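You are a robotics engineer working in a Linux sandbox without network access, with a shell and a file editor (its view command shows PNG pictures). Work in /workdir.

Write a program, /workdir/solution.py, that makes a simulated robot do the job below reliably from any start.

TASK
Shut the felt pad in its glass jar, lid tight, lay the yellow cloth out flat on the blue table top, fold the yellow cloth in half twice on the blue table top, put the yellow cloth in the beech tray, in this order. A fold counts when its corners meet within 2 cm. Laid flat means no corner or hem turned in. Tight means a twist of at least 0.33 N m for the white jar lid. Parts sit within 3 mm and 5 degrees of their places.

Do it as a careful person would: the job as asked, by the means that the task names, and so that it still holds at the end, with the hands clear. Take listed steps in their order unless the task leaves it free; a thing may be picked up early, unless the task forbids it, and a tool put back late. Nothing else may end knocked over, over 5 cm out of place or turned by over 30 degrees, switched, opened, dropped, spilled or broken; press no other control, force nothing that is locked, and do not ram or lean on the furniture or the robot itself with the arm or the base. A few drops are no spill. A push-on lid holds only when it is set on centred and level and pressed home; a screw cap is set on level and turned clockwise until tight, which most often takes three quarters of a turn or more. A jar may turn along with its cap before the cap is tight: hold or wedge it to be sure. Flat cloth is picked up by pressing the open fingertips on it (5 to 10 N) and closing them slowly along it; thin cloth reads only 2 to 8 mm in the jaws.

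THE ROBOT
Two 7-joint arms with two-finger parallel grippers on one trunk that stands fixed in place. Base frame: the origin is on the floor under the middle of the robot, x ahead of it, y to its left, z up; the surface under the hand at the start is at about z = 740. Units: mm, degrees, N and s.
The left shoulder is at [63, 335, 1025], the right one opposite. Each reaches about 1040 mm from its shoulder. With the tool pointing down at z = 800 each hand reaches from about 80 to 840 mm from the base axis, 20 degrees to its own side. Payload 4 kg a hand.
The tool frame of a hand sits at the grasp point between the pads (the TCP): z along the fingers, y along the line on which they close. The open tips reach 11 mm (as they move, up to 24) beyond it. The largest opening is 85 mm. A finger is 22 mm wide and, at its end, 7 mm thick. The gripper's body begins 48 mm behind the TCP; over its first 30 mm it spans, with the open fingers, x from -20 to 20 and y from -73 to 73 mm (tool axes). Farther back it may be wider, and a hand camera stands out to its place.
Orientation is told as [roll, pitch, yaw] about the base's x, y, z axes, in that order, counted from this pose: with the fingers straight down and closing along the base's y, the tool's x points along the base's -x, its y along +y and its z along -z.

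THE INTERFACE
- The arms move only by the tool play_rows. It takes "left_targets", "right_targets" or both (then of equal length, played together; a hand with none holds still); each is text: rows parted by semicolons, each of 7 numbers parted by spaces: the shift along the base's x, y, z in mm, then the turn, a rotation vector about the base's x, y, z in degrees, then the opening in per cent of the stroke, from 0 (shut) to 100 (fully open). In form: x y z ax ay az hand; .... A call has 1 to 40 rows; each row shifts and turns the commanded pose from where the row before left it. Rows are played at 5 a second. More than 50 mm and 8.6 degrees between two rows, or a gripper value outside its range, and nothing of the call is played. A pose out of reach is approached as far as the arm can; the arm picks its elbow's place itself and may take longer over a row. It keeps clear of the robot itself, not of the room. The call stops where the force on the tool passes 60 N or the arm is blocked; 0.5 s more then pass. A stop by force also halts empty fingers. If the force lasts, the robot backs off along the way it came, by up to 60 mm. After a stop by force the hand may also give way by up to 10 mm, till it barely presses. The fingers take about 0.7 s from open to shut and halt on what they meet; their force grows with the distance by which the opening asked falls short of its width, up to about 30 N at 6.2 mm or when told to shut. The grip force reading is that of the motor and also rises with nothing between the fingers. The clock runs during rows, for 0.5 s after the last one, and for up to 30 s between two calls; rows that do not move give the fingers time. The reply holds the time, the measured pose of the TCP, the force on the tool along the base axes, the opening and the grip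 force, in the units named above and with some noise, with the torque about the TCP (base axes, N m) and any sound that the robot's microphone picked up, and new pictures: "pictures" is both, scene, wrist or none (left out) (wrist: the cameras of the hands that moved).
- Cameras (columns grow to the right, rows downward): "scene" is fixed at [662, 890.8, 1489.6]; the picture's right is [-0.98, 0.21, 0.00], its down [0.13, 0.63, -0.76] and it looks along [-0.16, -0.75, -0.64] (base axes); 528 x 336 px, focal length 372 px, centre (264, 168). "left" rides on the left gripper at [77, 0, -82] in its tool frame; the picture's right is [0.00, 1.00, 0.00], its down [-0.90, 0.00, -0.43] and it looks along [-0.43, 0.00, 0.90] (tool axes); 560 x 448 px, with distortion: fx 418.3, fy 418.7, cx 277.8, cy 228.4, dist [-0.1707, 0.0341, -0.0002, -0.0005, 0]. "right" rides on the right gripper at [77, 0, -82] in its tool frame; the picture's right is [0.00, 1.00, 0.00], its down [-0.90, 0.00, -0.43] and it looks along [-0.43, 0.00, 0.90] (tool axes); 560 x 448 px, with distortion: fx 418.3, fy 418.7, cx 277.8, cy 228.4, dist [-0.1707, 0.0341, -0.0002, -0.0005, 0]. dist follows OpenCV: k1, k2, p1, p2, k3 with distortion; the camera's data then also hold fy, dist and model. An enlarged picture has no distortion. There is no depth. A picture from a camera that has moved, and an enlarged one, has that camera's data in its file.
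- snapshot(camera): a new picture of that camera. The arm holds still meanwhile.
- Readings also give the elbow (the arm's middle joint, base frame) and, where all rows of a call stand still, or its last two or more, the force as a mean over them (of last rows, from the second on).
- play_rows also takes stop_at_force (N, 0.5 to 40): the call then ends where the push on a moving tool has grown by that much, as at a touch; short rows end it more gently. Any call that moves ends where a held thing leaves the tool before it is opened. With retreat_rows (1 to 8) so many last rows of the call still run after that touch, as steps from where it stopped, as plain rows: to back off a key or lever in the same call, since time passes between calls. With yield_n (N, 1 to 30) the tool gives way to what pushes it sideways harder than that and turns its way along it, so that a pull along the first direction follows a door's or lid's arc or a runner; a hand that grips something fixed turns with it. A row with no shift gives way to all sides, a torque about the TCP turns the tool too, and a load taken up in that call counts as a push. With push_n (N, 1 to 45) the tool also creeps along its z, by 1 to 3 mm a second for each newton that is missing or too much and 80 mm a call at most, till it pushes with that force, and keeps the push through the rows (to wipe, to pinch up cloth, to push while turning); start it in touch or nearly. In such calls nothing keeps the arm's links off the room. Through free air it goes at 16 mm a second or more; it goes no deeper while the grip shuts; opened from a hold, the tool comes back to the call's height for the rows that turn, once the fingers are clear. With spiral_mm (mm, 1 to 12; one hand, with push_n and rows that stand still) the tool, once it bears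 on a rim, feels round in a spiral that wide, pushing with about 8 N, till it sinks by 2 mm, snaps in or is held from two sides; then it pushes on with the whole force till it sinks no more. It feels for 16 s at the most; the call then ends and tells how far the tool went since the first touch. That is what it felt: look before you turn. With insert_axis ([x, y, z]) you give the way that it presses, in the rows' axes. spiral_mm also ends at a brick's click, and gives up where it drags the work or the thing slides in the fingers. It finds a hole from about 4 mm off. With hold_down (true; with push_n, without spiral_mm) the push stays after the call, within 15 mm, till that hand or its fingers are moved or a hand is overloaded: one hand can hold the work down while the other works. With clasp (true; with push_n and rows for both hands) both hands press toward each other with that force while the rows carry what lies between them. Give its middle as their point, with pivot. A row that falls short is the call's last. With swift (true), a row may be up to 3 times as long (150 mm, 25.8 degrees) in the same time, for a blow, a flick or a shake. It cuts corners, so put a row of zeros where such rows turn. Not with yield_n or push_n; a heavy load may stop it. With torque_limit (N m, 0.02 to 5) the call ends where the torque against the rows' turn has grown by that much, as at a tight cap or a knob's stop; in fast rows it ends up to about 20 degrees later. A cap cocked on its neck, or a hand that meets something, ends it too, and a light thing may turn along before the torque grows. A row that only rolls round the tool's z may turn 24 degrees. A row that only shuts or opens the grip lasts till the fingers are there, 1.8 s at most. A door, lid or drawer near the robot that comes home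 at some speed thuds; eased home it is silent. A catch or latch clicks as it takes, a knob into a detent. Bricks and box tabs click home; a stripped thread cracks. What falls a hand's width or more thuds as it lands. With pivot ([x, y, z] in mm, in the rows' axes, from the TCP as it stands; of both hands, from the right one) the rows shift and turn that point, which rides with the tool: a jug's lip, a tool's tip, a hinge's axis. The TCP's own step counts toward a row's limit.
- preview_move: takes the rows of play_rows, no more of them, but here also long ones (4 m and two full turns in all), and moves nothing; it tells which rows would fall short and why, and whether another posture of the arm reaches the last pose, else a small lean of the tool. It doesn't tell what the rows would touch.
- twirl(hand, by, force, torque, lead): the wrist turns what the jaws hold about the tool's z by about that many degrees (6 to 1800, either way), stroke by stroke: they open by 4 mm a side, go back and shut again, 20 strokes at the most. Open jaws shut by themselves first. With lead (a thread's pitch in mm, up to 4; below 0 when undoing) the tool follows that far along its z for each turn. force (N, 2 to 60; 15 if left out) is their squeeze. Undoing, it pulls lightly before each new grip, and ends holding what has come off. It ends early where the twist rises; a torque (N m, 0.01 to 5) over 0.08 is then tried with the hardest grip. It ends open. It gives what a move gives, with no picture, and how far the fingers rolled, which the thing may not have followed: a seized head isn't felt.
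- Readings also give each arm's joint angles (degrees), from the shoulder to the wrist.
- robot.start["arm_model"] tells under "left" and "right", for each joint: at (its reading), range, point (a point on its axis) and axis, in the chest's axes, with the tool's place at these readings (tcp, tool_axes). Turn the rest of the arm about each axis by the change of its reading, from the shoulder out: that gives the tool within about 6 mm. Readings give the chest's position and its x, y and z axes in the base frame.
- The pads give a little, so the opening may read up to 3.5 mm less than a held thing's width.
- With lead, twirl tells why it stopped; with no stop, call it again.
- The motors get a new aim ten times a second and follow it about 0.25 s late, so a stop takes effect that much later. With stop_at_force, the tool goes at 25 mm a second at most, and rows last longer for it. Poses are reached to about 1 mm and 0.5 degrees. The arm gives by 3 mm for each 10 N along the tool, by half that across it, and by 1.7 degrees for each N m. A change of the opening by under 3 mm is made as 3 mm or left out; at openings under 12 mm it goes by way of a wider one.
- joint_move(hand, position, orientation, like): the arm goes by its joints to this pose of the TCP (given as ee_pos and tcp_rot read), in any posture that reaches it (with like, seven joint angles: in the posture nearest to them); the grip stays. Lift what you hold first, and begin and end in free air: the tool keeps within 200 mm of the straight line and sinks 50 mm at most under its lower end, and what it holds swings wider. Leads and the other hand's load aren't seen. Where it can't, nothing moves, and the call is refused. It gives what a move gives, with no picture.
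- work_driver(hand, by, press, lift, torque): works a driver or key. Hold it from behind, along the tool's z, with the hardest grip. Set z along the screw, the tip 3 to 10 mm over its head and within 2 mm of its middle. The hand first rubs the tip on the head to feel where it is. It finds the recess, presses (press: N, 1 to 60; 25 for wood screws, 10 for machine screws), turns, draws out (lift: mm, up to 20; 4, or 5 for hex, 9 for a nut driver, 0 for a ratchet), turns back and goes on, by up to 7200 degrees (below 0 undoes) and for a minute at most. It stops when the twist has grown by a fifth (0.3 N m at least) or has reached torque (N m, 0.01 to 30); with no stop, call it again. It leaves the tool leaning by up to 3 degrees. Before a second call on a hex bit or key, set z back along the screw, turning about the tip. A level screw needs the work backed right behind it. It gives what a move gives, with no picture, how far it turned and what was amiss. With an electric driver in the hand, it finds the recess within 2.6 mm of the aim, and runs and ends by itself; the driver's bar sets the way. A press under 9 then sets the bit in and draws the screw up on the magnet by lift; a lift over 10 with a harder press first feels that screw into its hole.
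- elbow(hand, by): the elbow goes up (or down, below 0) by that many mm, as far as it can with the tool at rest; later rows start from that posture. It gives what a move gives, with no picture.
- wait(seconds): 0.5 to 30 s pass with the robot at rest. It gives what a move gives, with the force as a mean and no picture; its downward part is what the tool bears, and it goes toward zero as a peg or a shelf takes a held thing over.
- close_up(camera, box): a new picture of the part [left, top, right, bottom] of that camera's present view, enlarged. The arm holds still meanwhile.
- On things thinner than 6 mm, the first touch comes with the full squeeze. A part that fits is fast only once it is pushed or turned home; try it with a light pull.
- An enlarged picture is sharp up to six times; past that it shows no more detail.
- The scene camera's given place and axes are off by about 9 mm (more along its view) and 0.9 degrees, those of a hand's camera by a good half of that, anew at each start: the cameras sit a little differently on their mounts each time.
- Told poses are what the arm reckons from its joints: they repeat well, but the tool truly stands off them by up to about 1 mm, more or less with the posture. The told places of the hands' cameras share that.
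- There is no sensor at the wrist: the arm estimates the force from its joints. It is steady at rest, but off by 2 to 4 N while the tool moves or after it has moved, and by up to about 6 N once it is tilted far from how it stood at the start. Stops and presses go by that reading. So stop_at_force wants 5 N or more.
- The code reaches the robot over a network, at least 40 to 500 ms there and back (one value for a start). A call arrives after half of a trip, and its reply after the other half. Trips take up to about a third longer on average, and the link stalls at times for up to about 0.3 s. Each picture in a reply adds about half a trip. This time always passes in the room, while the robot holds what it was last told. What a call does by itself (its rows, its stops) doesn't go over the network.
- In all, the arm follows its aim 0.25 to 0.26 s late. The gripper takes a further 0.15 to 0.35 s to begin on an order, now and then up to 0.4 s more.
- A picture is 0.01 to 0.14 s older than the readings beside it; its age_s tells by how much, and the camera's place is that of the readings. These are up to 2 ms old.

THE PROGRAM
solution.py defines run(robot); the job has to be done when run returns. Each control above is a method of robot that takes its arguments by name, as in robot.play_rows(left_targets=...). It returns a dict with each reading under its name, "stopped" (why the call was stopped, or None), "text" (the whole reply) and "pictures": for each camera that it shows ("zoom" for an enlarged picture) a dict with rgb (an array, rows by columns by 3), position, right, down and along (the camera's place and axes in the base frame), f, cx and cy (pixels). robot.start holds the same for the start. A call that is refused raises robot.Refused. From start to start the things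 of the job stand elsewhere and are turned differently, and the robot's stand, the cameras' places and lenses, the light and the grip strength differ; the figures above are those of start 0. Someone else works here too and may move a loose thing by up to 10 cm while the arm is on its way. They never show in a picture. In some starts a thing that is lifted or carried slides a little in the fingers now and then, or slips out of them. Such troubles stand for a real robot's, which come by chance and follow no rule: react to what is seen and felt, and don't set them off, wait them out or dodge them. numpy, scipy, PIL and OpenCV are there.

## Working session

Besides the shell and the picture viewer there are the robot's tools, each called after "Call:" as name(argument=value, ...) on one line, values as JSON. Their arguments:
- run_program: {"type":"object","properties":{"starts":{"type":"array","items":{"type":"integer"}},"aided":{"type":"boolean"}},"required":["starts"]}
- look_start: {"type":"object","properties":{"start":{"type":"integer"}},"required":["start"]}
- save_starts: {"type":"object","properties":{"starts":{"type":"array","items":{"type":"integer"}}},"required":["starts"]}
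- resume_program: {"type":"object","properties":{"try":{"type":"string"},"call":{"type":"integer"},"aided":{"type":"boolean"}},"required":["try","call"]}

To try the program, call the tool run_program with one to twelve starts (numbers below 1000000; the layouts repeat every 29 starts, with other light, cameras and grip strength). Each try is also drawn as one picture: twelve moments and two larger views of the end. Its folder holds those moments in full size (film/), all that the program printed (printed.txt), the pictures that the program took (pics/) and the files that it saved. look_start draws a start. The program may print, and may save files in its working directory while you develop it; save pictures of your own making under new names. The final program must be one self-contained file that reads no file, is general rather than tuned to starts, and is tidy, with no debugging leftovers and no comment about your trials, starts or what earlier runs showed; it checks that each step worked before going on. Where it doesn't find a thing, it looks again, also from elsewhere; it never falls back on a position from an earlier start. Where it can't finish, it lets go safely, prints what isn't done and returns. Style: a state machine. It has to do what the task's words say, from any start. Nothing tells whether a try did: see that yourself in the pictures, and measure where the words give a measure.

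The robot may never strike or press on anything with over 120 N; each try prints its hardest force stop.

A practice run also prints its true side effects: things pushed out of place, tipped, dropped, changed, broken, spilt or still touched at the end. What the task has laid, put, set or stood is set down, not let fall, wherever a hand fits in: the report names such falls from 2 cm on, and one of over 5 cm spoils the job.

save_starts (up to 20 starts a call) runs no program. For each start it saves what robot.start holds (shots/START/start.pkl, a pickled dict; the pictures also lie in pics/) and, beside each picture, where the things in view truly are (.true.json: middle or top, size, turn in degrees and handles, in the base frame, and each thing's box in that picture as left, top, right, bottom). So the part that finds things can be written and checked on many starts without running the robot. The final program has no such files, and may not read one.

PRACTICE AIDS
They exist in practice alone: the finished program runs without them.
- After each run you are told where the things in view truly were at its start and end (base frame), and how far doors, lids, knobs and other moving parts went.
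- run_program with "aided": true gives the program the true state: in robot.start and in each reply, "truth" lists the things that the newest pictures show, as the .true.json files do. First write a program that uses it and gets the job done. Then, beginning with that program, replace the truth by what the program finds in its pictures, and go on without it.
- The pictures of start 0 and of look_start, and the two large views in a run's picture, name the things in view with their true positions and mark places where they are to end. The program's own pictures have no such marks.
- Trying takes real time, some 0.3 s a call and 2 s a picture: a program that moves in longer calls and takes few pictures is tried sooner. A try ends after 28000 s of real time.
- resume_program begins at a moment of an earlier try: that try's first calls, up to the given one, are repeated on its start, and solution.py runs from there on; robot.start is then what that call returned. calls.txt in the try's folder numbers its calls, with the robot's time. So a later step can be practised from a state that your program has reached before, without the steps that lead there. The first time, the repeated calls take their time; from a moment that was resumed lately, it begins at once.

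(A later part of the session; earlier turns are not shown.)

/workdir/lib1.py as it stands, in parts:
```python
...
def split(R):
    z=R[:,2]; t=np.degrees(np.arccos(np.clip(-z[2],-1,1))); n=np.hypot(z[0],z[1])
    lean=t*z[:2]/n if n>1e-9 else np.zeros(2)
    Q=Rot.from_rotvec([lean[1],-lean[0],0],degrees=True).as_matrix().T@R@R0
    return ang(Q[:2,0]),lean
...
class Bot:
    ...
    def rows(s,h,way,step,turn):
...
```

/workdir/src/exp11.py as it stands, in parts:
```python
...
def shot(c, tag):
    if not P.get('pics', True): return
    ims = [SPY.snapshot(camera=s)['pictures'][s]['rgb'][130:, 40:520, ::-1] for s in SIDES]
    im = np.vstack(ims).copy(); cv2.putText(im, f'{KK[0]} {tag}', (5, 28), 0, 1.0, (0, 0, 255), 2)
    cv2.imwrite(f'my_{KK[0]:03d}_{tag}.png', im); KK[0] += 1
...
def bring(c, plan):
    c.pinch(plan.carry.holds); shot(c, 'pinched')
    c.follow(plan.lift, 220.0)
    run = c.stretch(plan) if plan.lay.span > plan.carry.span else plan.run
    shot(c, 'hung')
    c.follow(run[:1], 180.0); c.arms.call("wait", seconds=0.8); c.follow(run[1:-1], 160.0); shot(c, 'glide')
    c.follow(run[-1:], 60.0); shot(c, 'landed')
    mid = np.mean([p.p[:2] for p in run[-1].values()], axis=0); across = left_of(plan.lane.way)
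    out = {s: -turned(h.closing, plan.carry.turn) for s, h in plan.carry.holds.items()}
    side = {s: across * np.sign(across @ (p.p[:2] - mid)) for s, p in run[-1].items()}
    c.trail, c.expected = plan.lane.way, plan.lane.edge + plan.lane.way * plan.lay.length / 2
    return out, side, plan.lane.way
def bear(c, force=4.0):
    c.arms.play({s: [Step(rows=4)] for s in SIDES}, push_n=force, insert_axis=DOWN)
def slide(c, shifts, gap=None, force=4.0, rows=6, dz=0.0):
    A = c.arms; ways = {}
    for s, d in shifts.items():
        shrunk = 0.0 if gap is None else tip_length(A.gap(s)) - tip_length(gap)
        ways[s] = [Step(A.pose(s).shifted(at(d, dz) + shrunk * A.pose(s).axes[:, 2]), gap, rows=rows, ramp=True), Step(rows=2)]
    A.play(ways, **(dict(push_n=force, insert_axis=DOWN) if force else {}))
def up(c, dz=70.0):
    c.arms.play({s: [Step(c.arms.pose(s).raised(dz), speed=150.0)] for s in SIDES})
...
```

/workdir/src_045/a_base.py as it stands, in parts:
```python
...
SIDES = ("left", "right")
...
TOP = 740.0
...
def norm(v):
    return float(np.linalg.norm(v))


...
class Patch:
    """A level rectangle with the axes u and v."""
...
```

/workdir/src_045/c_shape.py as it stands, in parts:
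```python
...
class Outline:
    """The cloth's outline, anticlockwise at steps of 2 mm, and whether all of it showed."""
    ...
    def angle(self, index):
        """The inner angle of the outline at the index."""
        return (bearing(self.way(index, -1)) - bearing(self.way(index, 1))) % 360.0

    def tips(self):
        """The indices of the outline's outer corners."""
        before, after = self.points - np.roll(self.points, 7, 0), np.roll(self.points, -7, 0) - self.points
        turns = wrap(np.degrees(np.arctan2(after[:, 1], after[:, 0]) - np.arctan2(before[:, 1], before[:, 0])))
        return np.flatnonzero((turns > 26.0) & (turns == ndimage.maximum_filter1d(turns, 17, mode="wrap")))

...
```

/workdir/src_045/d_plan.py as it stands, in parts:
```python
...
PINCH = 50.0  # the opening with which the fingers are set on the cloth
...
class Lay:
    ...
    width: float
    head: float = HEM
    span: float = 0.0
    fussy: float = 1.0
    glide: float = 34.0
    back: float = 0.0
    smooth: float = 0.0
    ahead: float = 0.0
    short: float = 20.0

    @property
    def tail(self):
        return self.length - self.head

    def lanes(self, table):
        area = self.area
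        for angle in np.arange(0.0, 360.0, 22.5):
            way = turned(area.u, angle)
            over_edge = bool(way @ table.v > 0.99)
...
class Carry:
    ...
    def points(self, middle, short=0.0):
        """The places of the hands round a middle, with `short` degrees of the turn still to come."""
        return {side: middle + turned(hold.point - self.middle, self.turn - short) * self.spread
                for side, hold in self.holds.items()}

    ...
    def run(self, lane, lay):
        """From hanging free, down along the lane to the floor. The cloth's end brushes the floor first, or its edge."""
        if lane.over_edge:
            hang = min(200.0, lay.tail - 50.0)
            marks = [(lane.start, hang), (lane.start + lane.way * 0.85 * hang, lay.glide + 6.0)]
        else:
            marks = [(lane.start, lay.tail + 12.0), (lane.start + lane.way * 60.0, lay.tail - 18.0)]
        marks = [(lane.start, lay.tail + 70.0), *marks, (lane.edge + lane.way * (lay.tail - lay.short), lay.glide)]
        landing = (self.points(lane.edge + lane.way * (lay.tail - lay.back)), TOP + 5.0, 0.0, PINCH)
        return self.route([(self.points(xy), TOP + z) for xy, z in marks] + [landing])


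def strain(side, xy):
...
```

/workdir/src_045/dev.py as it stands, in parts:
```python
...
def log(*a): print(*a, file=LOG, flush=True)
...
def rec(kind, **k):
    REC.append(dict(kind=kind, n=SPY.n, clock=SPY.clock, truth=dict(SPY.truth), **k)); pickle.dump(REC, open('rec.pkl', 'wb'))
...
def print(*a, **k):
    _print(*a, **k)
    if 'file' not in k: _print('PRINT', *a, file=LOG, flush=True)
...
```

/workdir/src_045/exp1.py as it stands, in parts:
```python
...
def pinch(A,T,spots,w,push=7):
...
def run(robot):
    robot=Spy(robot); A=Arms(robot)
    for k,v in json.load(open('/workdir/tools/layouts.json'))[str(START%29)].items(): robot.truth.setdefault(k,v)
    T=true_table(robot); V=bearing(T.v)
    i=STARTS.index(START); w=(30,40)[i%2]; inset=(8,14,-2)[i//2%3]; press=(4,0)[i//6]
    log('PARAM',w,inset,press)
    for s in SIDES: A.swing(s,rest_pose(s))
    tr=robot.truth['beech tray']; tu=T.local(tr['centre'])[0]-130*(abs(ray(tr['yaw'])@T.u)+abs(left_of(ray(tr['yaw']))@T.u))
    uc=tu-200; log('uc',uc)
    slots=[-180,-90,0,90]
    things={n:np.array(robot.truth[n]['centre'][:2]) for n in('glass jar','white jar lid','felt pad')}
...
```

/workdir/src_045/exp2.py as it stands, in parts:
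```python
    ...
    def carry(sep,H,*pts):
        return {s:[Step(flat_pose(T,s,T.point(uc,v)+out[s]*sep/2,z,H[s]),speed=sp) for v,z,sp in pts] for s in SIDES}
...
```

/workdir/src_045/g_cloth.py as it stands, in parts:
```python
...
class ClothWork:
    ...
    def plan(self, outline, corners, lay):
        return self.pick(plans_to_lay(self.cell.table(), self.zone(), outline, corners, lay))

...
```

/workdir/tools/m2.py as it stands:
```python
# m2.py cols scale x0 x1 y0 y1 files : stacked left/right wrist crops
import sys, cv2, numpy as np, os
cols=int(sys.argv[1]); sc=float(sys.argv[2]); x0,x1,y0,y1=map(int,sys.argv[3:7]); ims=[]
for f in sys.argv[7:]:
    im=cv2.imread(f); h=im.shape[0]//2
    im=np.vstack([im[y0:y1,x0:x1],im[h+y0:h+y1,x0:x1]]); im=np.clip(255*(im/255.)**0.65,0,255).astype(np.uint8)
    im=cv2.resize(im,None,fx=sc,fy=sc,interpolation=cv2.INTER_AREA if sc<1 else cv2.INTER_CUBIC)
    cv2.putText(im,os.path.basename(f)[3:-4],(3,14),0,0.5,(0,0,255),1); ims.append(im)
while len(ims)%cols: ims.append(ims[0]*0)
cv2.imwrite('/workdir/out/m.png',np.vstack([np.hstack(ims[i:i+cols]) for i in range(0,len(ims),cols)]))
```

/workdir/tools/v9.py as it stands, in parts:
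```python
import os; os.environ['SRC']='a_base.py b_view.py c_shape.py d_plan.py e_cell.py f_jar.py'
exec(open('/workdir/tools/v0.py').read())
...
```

View /workdir/out/m.png

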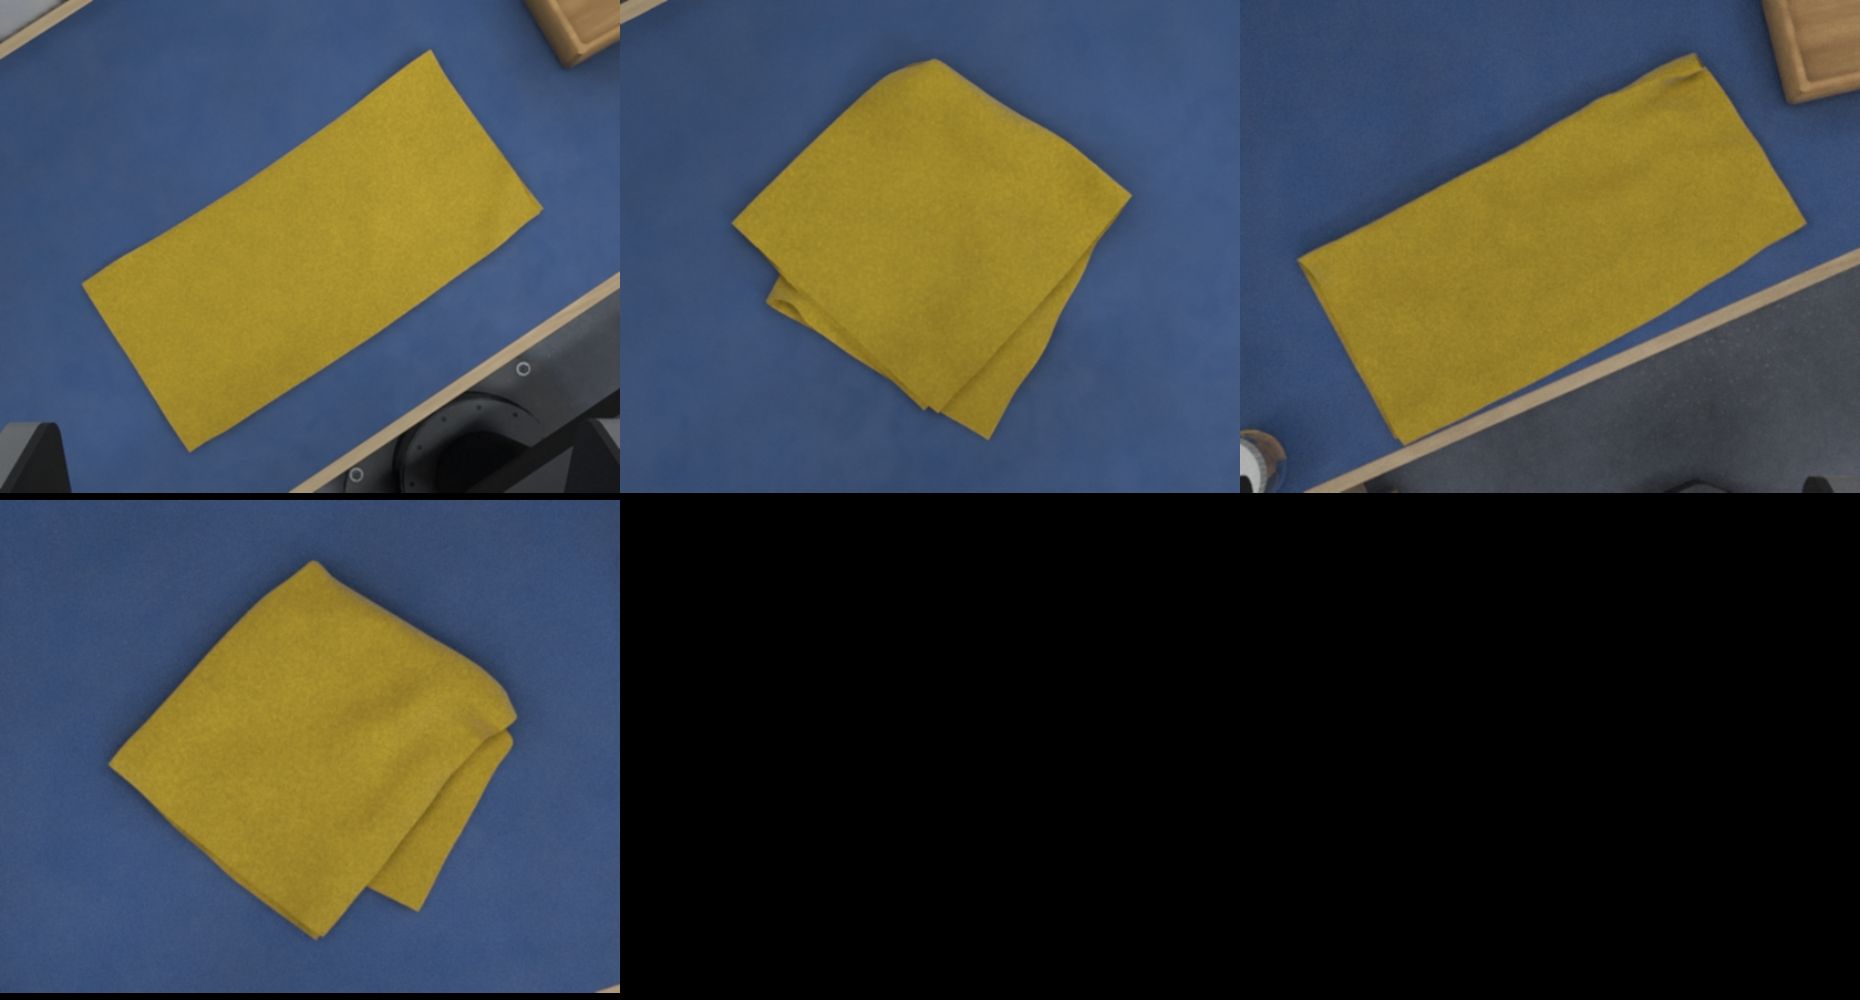

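```bash
cd /workdir && python - <<'EOF'
import sys; sys.path.insert(0,'/workdir/tools'); from ed import *
sub('d_plan.py','''        marks = [(lane.start, lay.tail + 70.0), *marks, (lane.edge + lane.way * (lay.tail - lay.short), lay.glide)]
        landing = (self.points(lane.edge + lane.way * (lay.tail - lay.back)), TOP + 5.0, 0.0, PINCH)
''','''        marks = [(lane.start, lay.tail + 70.0), *marks, (lane.edge + lane.way * (lay.tail - lay.short), lay.glide)]
        if lay.sweep:
            marks.append((lane.edge + lane.way * (lay.tail - lay.short), lay.sweep))
        landing = (self.points(lane.edge + lane.way * (lay.tail - lay.back)), TOP + 5.0, 0.0, PINCH)
''')
sub('d_plan.py','''    short: float = 20.0
''','''    short: float = 20.0
    sweep: float = 0.0
''')
sub('exp11.py',"""    shot(c, 'hung')
""","")
sub('exp11.py',"c.pinch(plan.carry.holds); shot(c, 'pinched')","c.pinch(plan.carry.holds)")
EOF
cat > src/p.py <<'EOF'
def r0(c, out, side, way):
    bear(c)
    slide(c, {s: out[s] * 25 for s in SIDES}, 50.0, rows=6); shot(c, 'open50')
    slide(c, {s: way * 34 + side[s] * 12 for s in SIDES}, None, 6.0, rows=6); shot(c, 'stroked')
    up(c, 70)
P = dict(run='045_start78', n=147, outside=True, variants=[dict(name='back30', release=r0, lay=dict(glide=50.0, short=0.0, back=30.0, sweep=24.0))] * 6)
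EOF
tools/b.sh dev.py exp11.py p.py
```

```text
2166 solution.py
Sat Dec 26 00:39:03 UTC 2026
```

Call:
resume_program(try="045_start78", call=147, aided=true)

```text
start 78: the program ran to its end; ended at 716 s after 199 calls; force stops 0; side effects: none; picture: runs/047_start78/film.png
truly, at the start (base frame, mm): glass jar middle [584.0, 212.0, 770.0], turned 70.0 degrees; felt pad middle [395.0, 94.0, 752.0], turned -66.0 degrees; white jar lid middle [436.0, 321.0, 747.0], turned 2.0 degrees; yellow cloth middle [572.0, 6.0, 762.0], its own corners [[545.0, 24.0, 741.0], [480.0, -81.0, 741.0], [653.0, -26.0, 742.0], [663.0, 129.0, 767.0]], 22% lying open; blue table top top [500.0, -40.0, 740.0], turned 90.0 degrees; cloth tray top [566.0, -329.0, 746.0], turned -93.0 degrees; beech tray middle [566.0, -329.0, 757.0], turned -93.0 degrees
truly, at the end (base frame, mm): glass jar middle [667.0, 424.0, 770.0], turned 46.0 degrees; white jar lid middle [667.0, 424.0, 796.0], turned 46.0 degrees; yellow cloth middle [418.0, 48.0, 744.0], its own corners [[577.0, -140.0, 741.0], [345.0, -135.0, 741.0], [297.0, 228.0, 741.0], [566.0, 237.0, 741.0]], 75% lying open; blue table top top [500.0, -40.0, 740.0], turned 90.0 degrees; cloth tray top [566.0, -329.0, 746.0], turned -93.0 degrees; beech tray middle [566.0, -329.0, 757.0], turned -93.0 degrees
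```

```bash
cd /workdir; d=$(ls -dt runs/*/ | head -1); grep -E "LOOK|PLAN|PRINT|Error|  now" $d/log.txt | cut -c1-220; python tools/m2.py 12 0.5 80 400 20 260 $d/my_*.png
```

```text
  LOOK share 0.959 whole True flat False sides [359. 330. 372. 354.] miss None TRUE open 0.95 top 758.0 q [[668, -72, 749], [314, -40, 741], [356, 329, 741], [680, 284, 741]] sides [355, 371, 327, 356] diag 508,488
  PLAN fold False span 341->378.0 cost 0 turn 2 way 90 edge [-124 -188] l[-321  132] cl-92 tilt0 r[ 19 119] cl-92 tilt0
  LOOK share 0.811 whole True flat False sides [380. 287. 372. 282.] miss None TRUE open 0.82 top 749.0 q [[676, -104, 749], [395, -92, 741], [396, 280, 741], [680, 270, 749]] sides [281, 372, 284, 374] diag 475,460
  now back30 ['up', 'under', 'ok', 'up']
  PLAN fold False span 354->378.0 cost 36 turn 0 way -90 edge [-83 148] l[-314  -52] cl90 tilt0 r[ 39 -52] cl90 tilt0
  LOOK share 0.971 whole True flat False sides [376. 350. 378. 325.] miss None TRUE open 0.97 top 758.0 q [[603, -197, 743], [281, -145, 741], [304, 230, 741], [649, 177, 741]] sides [326, 375, 349, 376] diag 521,488
  now back30 ['under', 'under', 'ok', 'ok']
  PLAN fold False span 332->378.0 cost 58 turn 8 way -180 edge [18  0] l[-172  135] cl-8 tilt8 r[-221 -192] cl-8 tilt8
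  LOOK share 0.793 whole True flat False sides [364. 292. 350. 297.] miss None TRUE open 0.79 top 761.0 q [[641, -37, 741], [294, 8, 741], [332, 293, 747], [679, 259, 741]] sides [349, 287, 348, 298] diag 452,459
  now back30 ['under', 'under', 'up', 'under']
  PLAN fold False span 279->378.0 cost 1 turn 9 way 90 edge [-124 -188] l[-298  138] cl-99 tilt0 r[-22  94] cl-99 tilt0
  LOOK share 0.888 whole True flat False sides [381. 318. 373. 294.] miss None TRUE open 0.87 top 771.0 q [[688, -105, 741], [391, -122, 741], [364, 249, 741], [655, 268, 741]] sides [297, 371, 291, 374] diag 479,470
  now back30 ['under', 'under', 'ok', 'under']
  PLAN fold False span 355->378.0 cost 36 turn -4 way -90 edge [-83 148] l[-287  -83] cl94 tilt0 r[ 65 -57] cl94 tilt0
  LOOK share 0.804 whole True flat False sides [380. 277. 384. 282.] miss None TRUE open 0.8 top 766.0 q [[595, -117, 741], [328, -133, 741], [303, 237, 741], [558, 258, 741]] sides [267, 370, 255, 376] diag 458,453
  now back30 ['under', 'under', 'ok', 'under']
  PLAN fold False span 366->378.0 cost 36 turn -5 way -90 edge [-83 148] l[-276 -146] cl95 tilt0 r[  87 -117] cl95 tilt0
  LOOK share 0.750 whole True flat False sides [375. 266. 383. 265.] miss None TRUE open 0.75 top 769.0 q [[577, -140, 741], [345, -135, 741], [297, 228, 741], [566, 237, 741]] sides [232, 366, 269, 377] diag 462,432
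  now back30 ['under', 'under', 'ok', 'ok']
```

View /workdir/out/m.png

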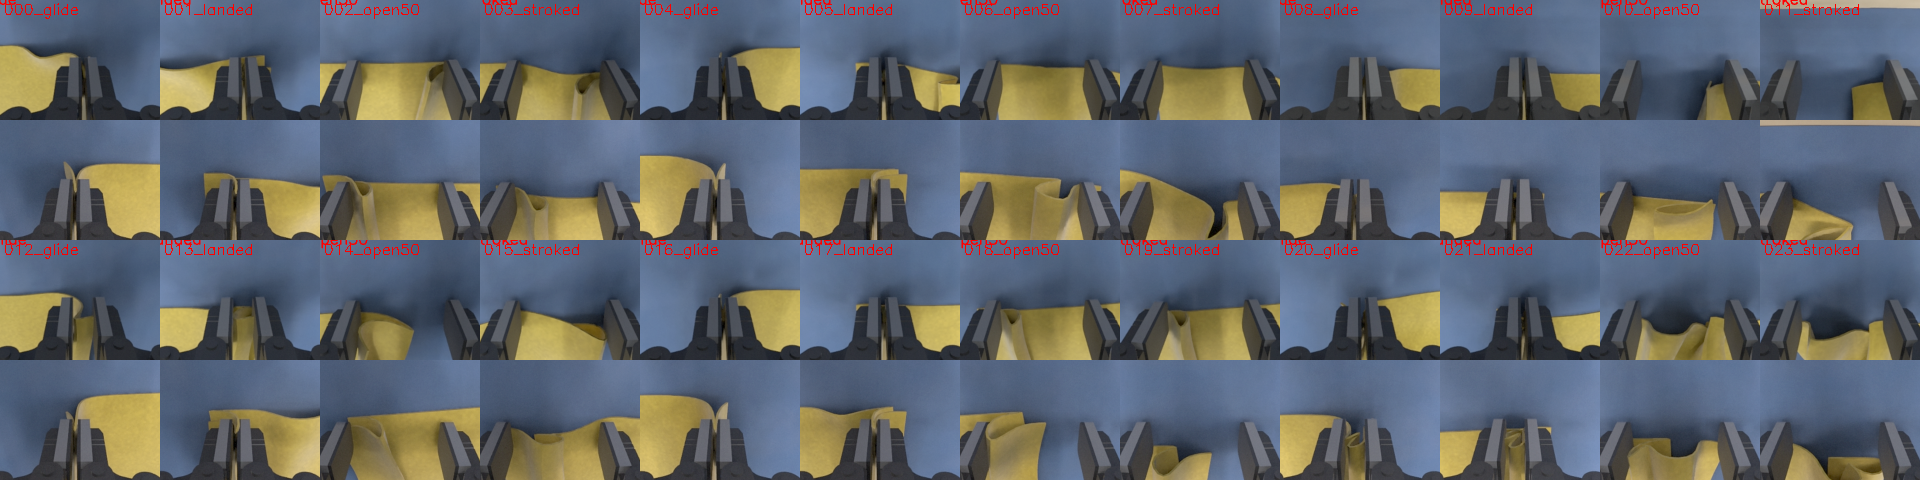

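```bash
cd /workdir && python - <<'EOF'
import re,glob,collections
C=collections.Counter(); rows=[]
for f in sorted(glob.glob('runs/04[3-7]*/log.txt')):
    L=open(f).read().split('\n'); prev={}
    for i,l in enumerate(L):
        if 'pinch<' in l and '12r' in l:
            g0=dict(re.findall(r'\|([lr]) .*?gap ([\d.]+/\d+)',l)); g1=dict(re.findall(r'\|([lr]) .*?gap ([\d.]+/\d+)',L[i+1]))
            lost=[x for x in L[i+1:i+12] if 'left the tool' in x]
            for s in g0:
                if s in g1:
                    weak=int(g1[s].split('/')[1])<20; C[(weak,bool(lost))]+=1
                    if weak or lost: rows.append((f.split('/')[1],s,g0[s],g1[s],lost and lost[0][8:45]))
print(C); [print(r) for r in rows[:40]]
EOF
```

```text
Counter({(False, False): 274, (True, False): 207, (False, True): 5, (True, True): 5})
('043_start58', 'l', '4.3/5', '4.0/4', [])
('043_start58', 'l', '4.3/4', '2.5/39', 'stopped in row 4 (right hand): the he')
('043_start58', 'r', '5.6/7', '5.3/6', 'stopped in row 4 (right hand): the he')
('043_start58', 'r', '5.6/7', '4.7/5', [])
('043_start58', 'r', '3.1/6', '3.1/5', [])
('043_start58', 'l', '4.0/8', '3.7/7', [])
('043_start58', 'l', '3.7/13', '3.1/12', [])
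('043_start58', 'l', '2.8/12', '2.8/12', [])
('043_start58', 'r', '5.3/10', '5.3/10', [])
('043_start58', 'r', '5.6/9', '4.3/4', [])
('043_start58', 'l', '5.3/9', '4.3/5', [])
('043_start58', 'r', '2.8/8', '2.8/8', [])
('043_start58', 'l', '4.3/4', '4.3/4', [])
('043_start59', 'r', '2.9/10', '2.9/10', [])
('043_start59', 'l', '2.9/8', '2.9/8', [])
('043_start59', 'r', '4.3/4', '3.6/2', [])
('043_start59', 'l', '4.9/5', '4.9/6', [])
('043_start59', 'r', '8.5/13', '7.9/12', [])
('043_start59', 'l', '6.5/10', '6.5/10', [])
('043_start59', 'r', '7.2/12', '5.9/10', [])
('043_start59', 'l', '4.9/5', '4.0/3', [])
('043_start59', 'r', '2.9/5', '2.9/5', [])
('043_start59', 'l', '2.9/9', '2.9/9', [])
('043_start59', 'r', '4.3/6', '3.6/5', [])
('043_start59', 'r', '2.9/7', '2.9/6', [])
('043_start59', 'l', '5.6/4', '5.6/3', [])
('043_start59', 'r', '9.5/20', '8.8/18', [])
('043_start61', 'l', '6.7/8', '6.5/7', 'stopped in row 4 (left hand): the hel')
('043_start61', 'r', '4.8/6', '4.8/6', 'stopped in row 4 (left hand): the hel')
('043_start61', 'l', '5.5/6', '5.5/6', [])
('043_start61', 'r', '4.8/5', '4.8/5', [])
('043_start61', 'r', '5.3/8', '5.3/8', [])
('043_start61', 'r', '6.0/6', '6.0/6', [])
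('043_start61', 'r', '3.6/7', '3.6/6', [])
('043_start61', 'l', '7.2/12', '7.2/12', [])
('043_start61', 'r', '3.1/5', '2.9/5', [])
('043_start62', 'r', '4.8/8', '4.1/4', [])
('043_start62', 'l', '3.2/12', '2.7/9', [])
('043_start62', 'r', '2.7/6', '2.7/5', [])
('043_start62', 'l', '2.7/11', '2.7/10', [])
```

```bash
cd /workdir && cat > tools/t58.py <<'EOF'
# held-corner outcomes by variant / grip
import sys,glob,pickle,os,collections,re
A=sys.argv[1:]
sys.argv=['x']; exec(open('/workdir/tools/fake.py').read().split("if __name__")[0])
def kinds(r):
    O=Outline(r['points']); q=np.array(r['truth']['yellow cloth']['own_corners'],float); out=[]; tips=O.tips()
    for p in q:
        dt=np.linalg.norm(O.points[tips]-p[:2],axis=1)
        good=dt.min()<8 and abs(O.angle(tips[dt.argmin()])-90)<25
        out.append('ok' if good else 'up' if p[2]>=745 else 'under')
    return q,out
C=collections.defaultdict(collections.Counter); S=collections.defaultdict(list)
for d in sorted(sum([glob.glob(f'/workdir/runs/{a}*') for a in A],[])):
    if not os.path.exists(d+'/rec.pkl'): continue
    R=pickle.load(open(d+'/rec.pkl','rb')); L={int(m.group(1)):l for l in open(d+'/log.txt') for m in [re.match(r'\[(\d+)\]',l)] if m}
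    for a,p,b in zip(R,R[1:],R[2:]):
        if (a['kind'],p['kind'],b['kind'])!=('look','plan','look') or p['fold'] or p['lay'][0]<40 or len(p['holds'])<2: continue
        if Outline(a['points']).share<0.8 or Outline(b['points']).share<0.7: continue
        qa,ka=kinds(a); qb,kb=kinds(b); T=Patch(*a['top']); over=p['way']@T.v>0.99
        l=next((L[n] for n in range(p['n'],b['n']) if n in L and 'follow<lay_down' in L[n]),'')
        g=dict(re.findall(r'\|([lr]) .*?gap [\d.]+/(\d+)',l)); heldk={}
        for s,h in p['holds'].items():
            k=int(np.argmin(np.linalg.norm(qa[:,:2]-h[0],axis=1)))
            if norm(qa[k,:2]-h[0])<120: heldk[k]=s
        for k in range(4):
            if k in heldk:
                C[('held',ka[k],p['variant'],'weak' if int(g.get(heldk[k][0],0))<20 else 'firm')][kb[k]]+=1
                if ka[k]=='ok' and kb[k]!='ok' and os.environ.get('V'): print(d[-7:],p['n'],b['n'],p['variant'],heldk[k],kb[k],round(Outline(b['points']).share,2))
            else: C[('trail',ka[k],'over' if over else 'drag')][kb[k]]+=1
        if all(ka[k]=='ok' for k in heldk) and len(heldk)==2 and all(k=='ok' for k in kb): S[p['variant']].append(round(Outline(b['points']).share,2))
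for k in sorted(C,key=str): print(k,dict(C[k]))
for k in S: print('shares with 4 ok',k,sorted(S[k]))
EOF
python tools/t58.py 043; python tools/t58.py 045
```

```text
('held', 'ok', None, 'firm') {'ok': 38, 'up': 1, 'under': 8}
('held', 'ok', None, 'weak') {'under': 4, 'ok': 13}
('held', 'under', None, 'firm') {'under': 10, 'ok': 2}
('held', 'under', None, 'weak') {'under': 4}
('held', 'up', None, 'firm') {'up': 5}
('held', 'up', None, 'weak') {'up': 1}
('trail', 'ok', 'drag') {'ok': 24, 'up': 1, 'under': 3}
('trail', 'ok', 'over') {'ok': 17}
('trail', 'under', 'drag') {'under': 15, 'ok': 10, 'up': 1}
('trail', 'under', 'over') {'ok': 8, 'under': 1}
('trail', 'up', 'drag') {'ok': 1, 'up': 5}
shares with 4 ok None [np.float64(0.98), np.float64(1.0), np.float64(1.0), np.float64(1.0), np.float64(1.01), np.float64(1.01), np.float64(1.01), np.float64(1.01), np.float64(1.01)]
('held', 'ok', 'A', 'firm') {'under': 22, 'ok': 13, 'up': 2}
('held', 'ok', 'A', 'weak') {'under': 11, 'ok': 5}
('held', 'ok', 'B', 'firm') {'ok': 16, 'under': 8}
('held', 'ok', 'B', 'weak') {'under': 7, 'ok': 6}
('held', 'under', 'A', 'firm') {'up': 2, 'under': 4, 'ok': 1}
('held', 'under', 'A', 'weak') {'under': 4}
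('held', 'under', 'B', 'firm') {'under': 2}
('held', 'under', 'B', 'weak') {'up': 1}
('held', 'up', 'A', 'firm') {'up': 1, 'under': 1}
('trail', 'ok', 'drag') {'ok': 20, 'under': 3}
('trail', 'ok', 'over') {'ok': 23}
('trail', 'under', 'drag') {'ok': 24, 'under': 10}
('trail', 'under', 'over') {'ok': 22, 'up': 1}
('trail', 'up', 'drag') {'under': 3}
shares with 4 ok A [np.float64(0.95), np.float64(0.99)]
shares with 4 ok B [np.float64(0.78), np.float64(0.79)]
```

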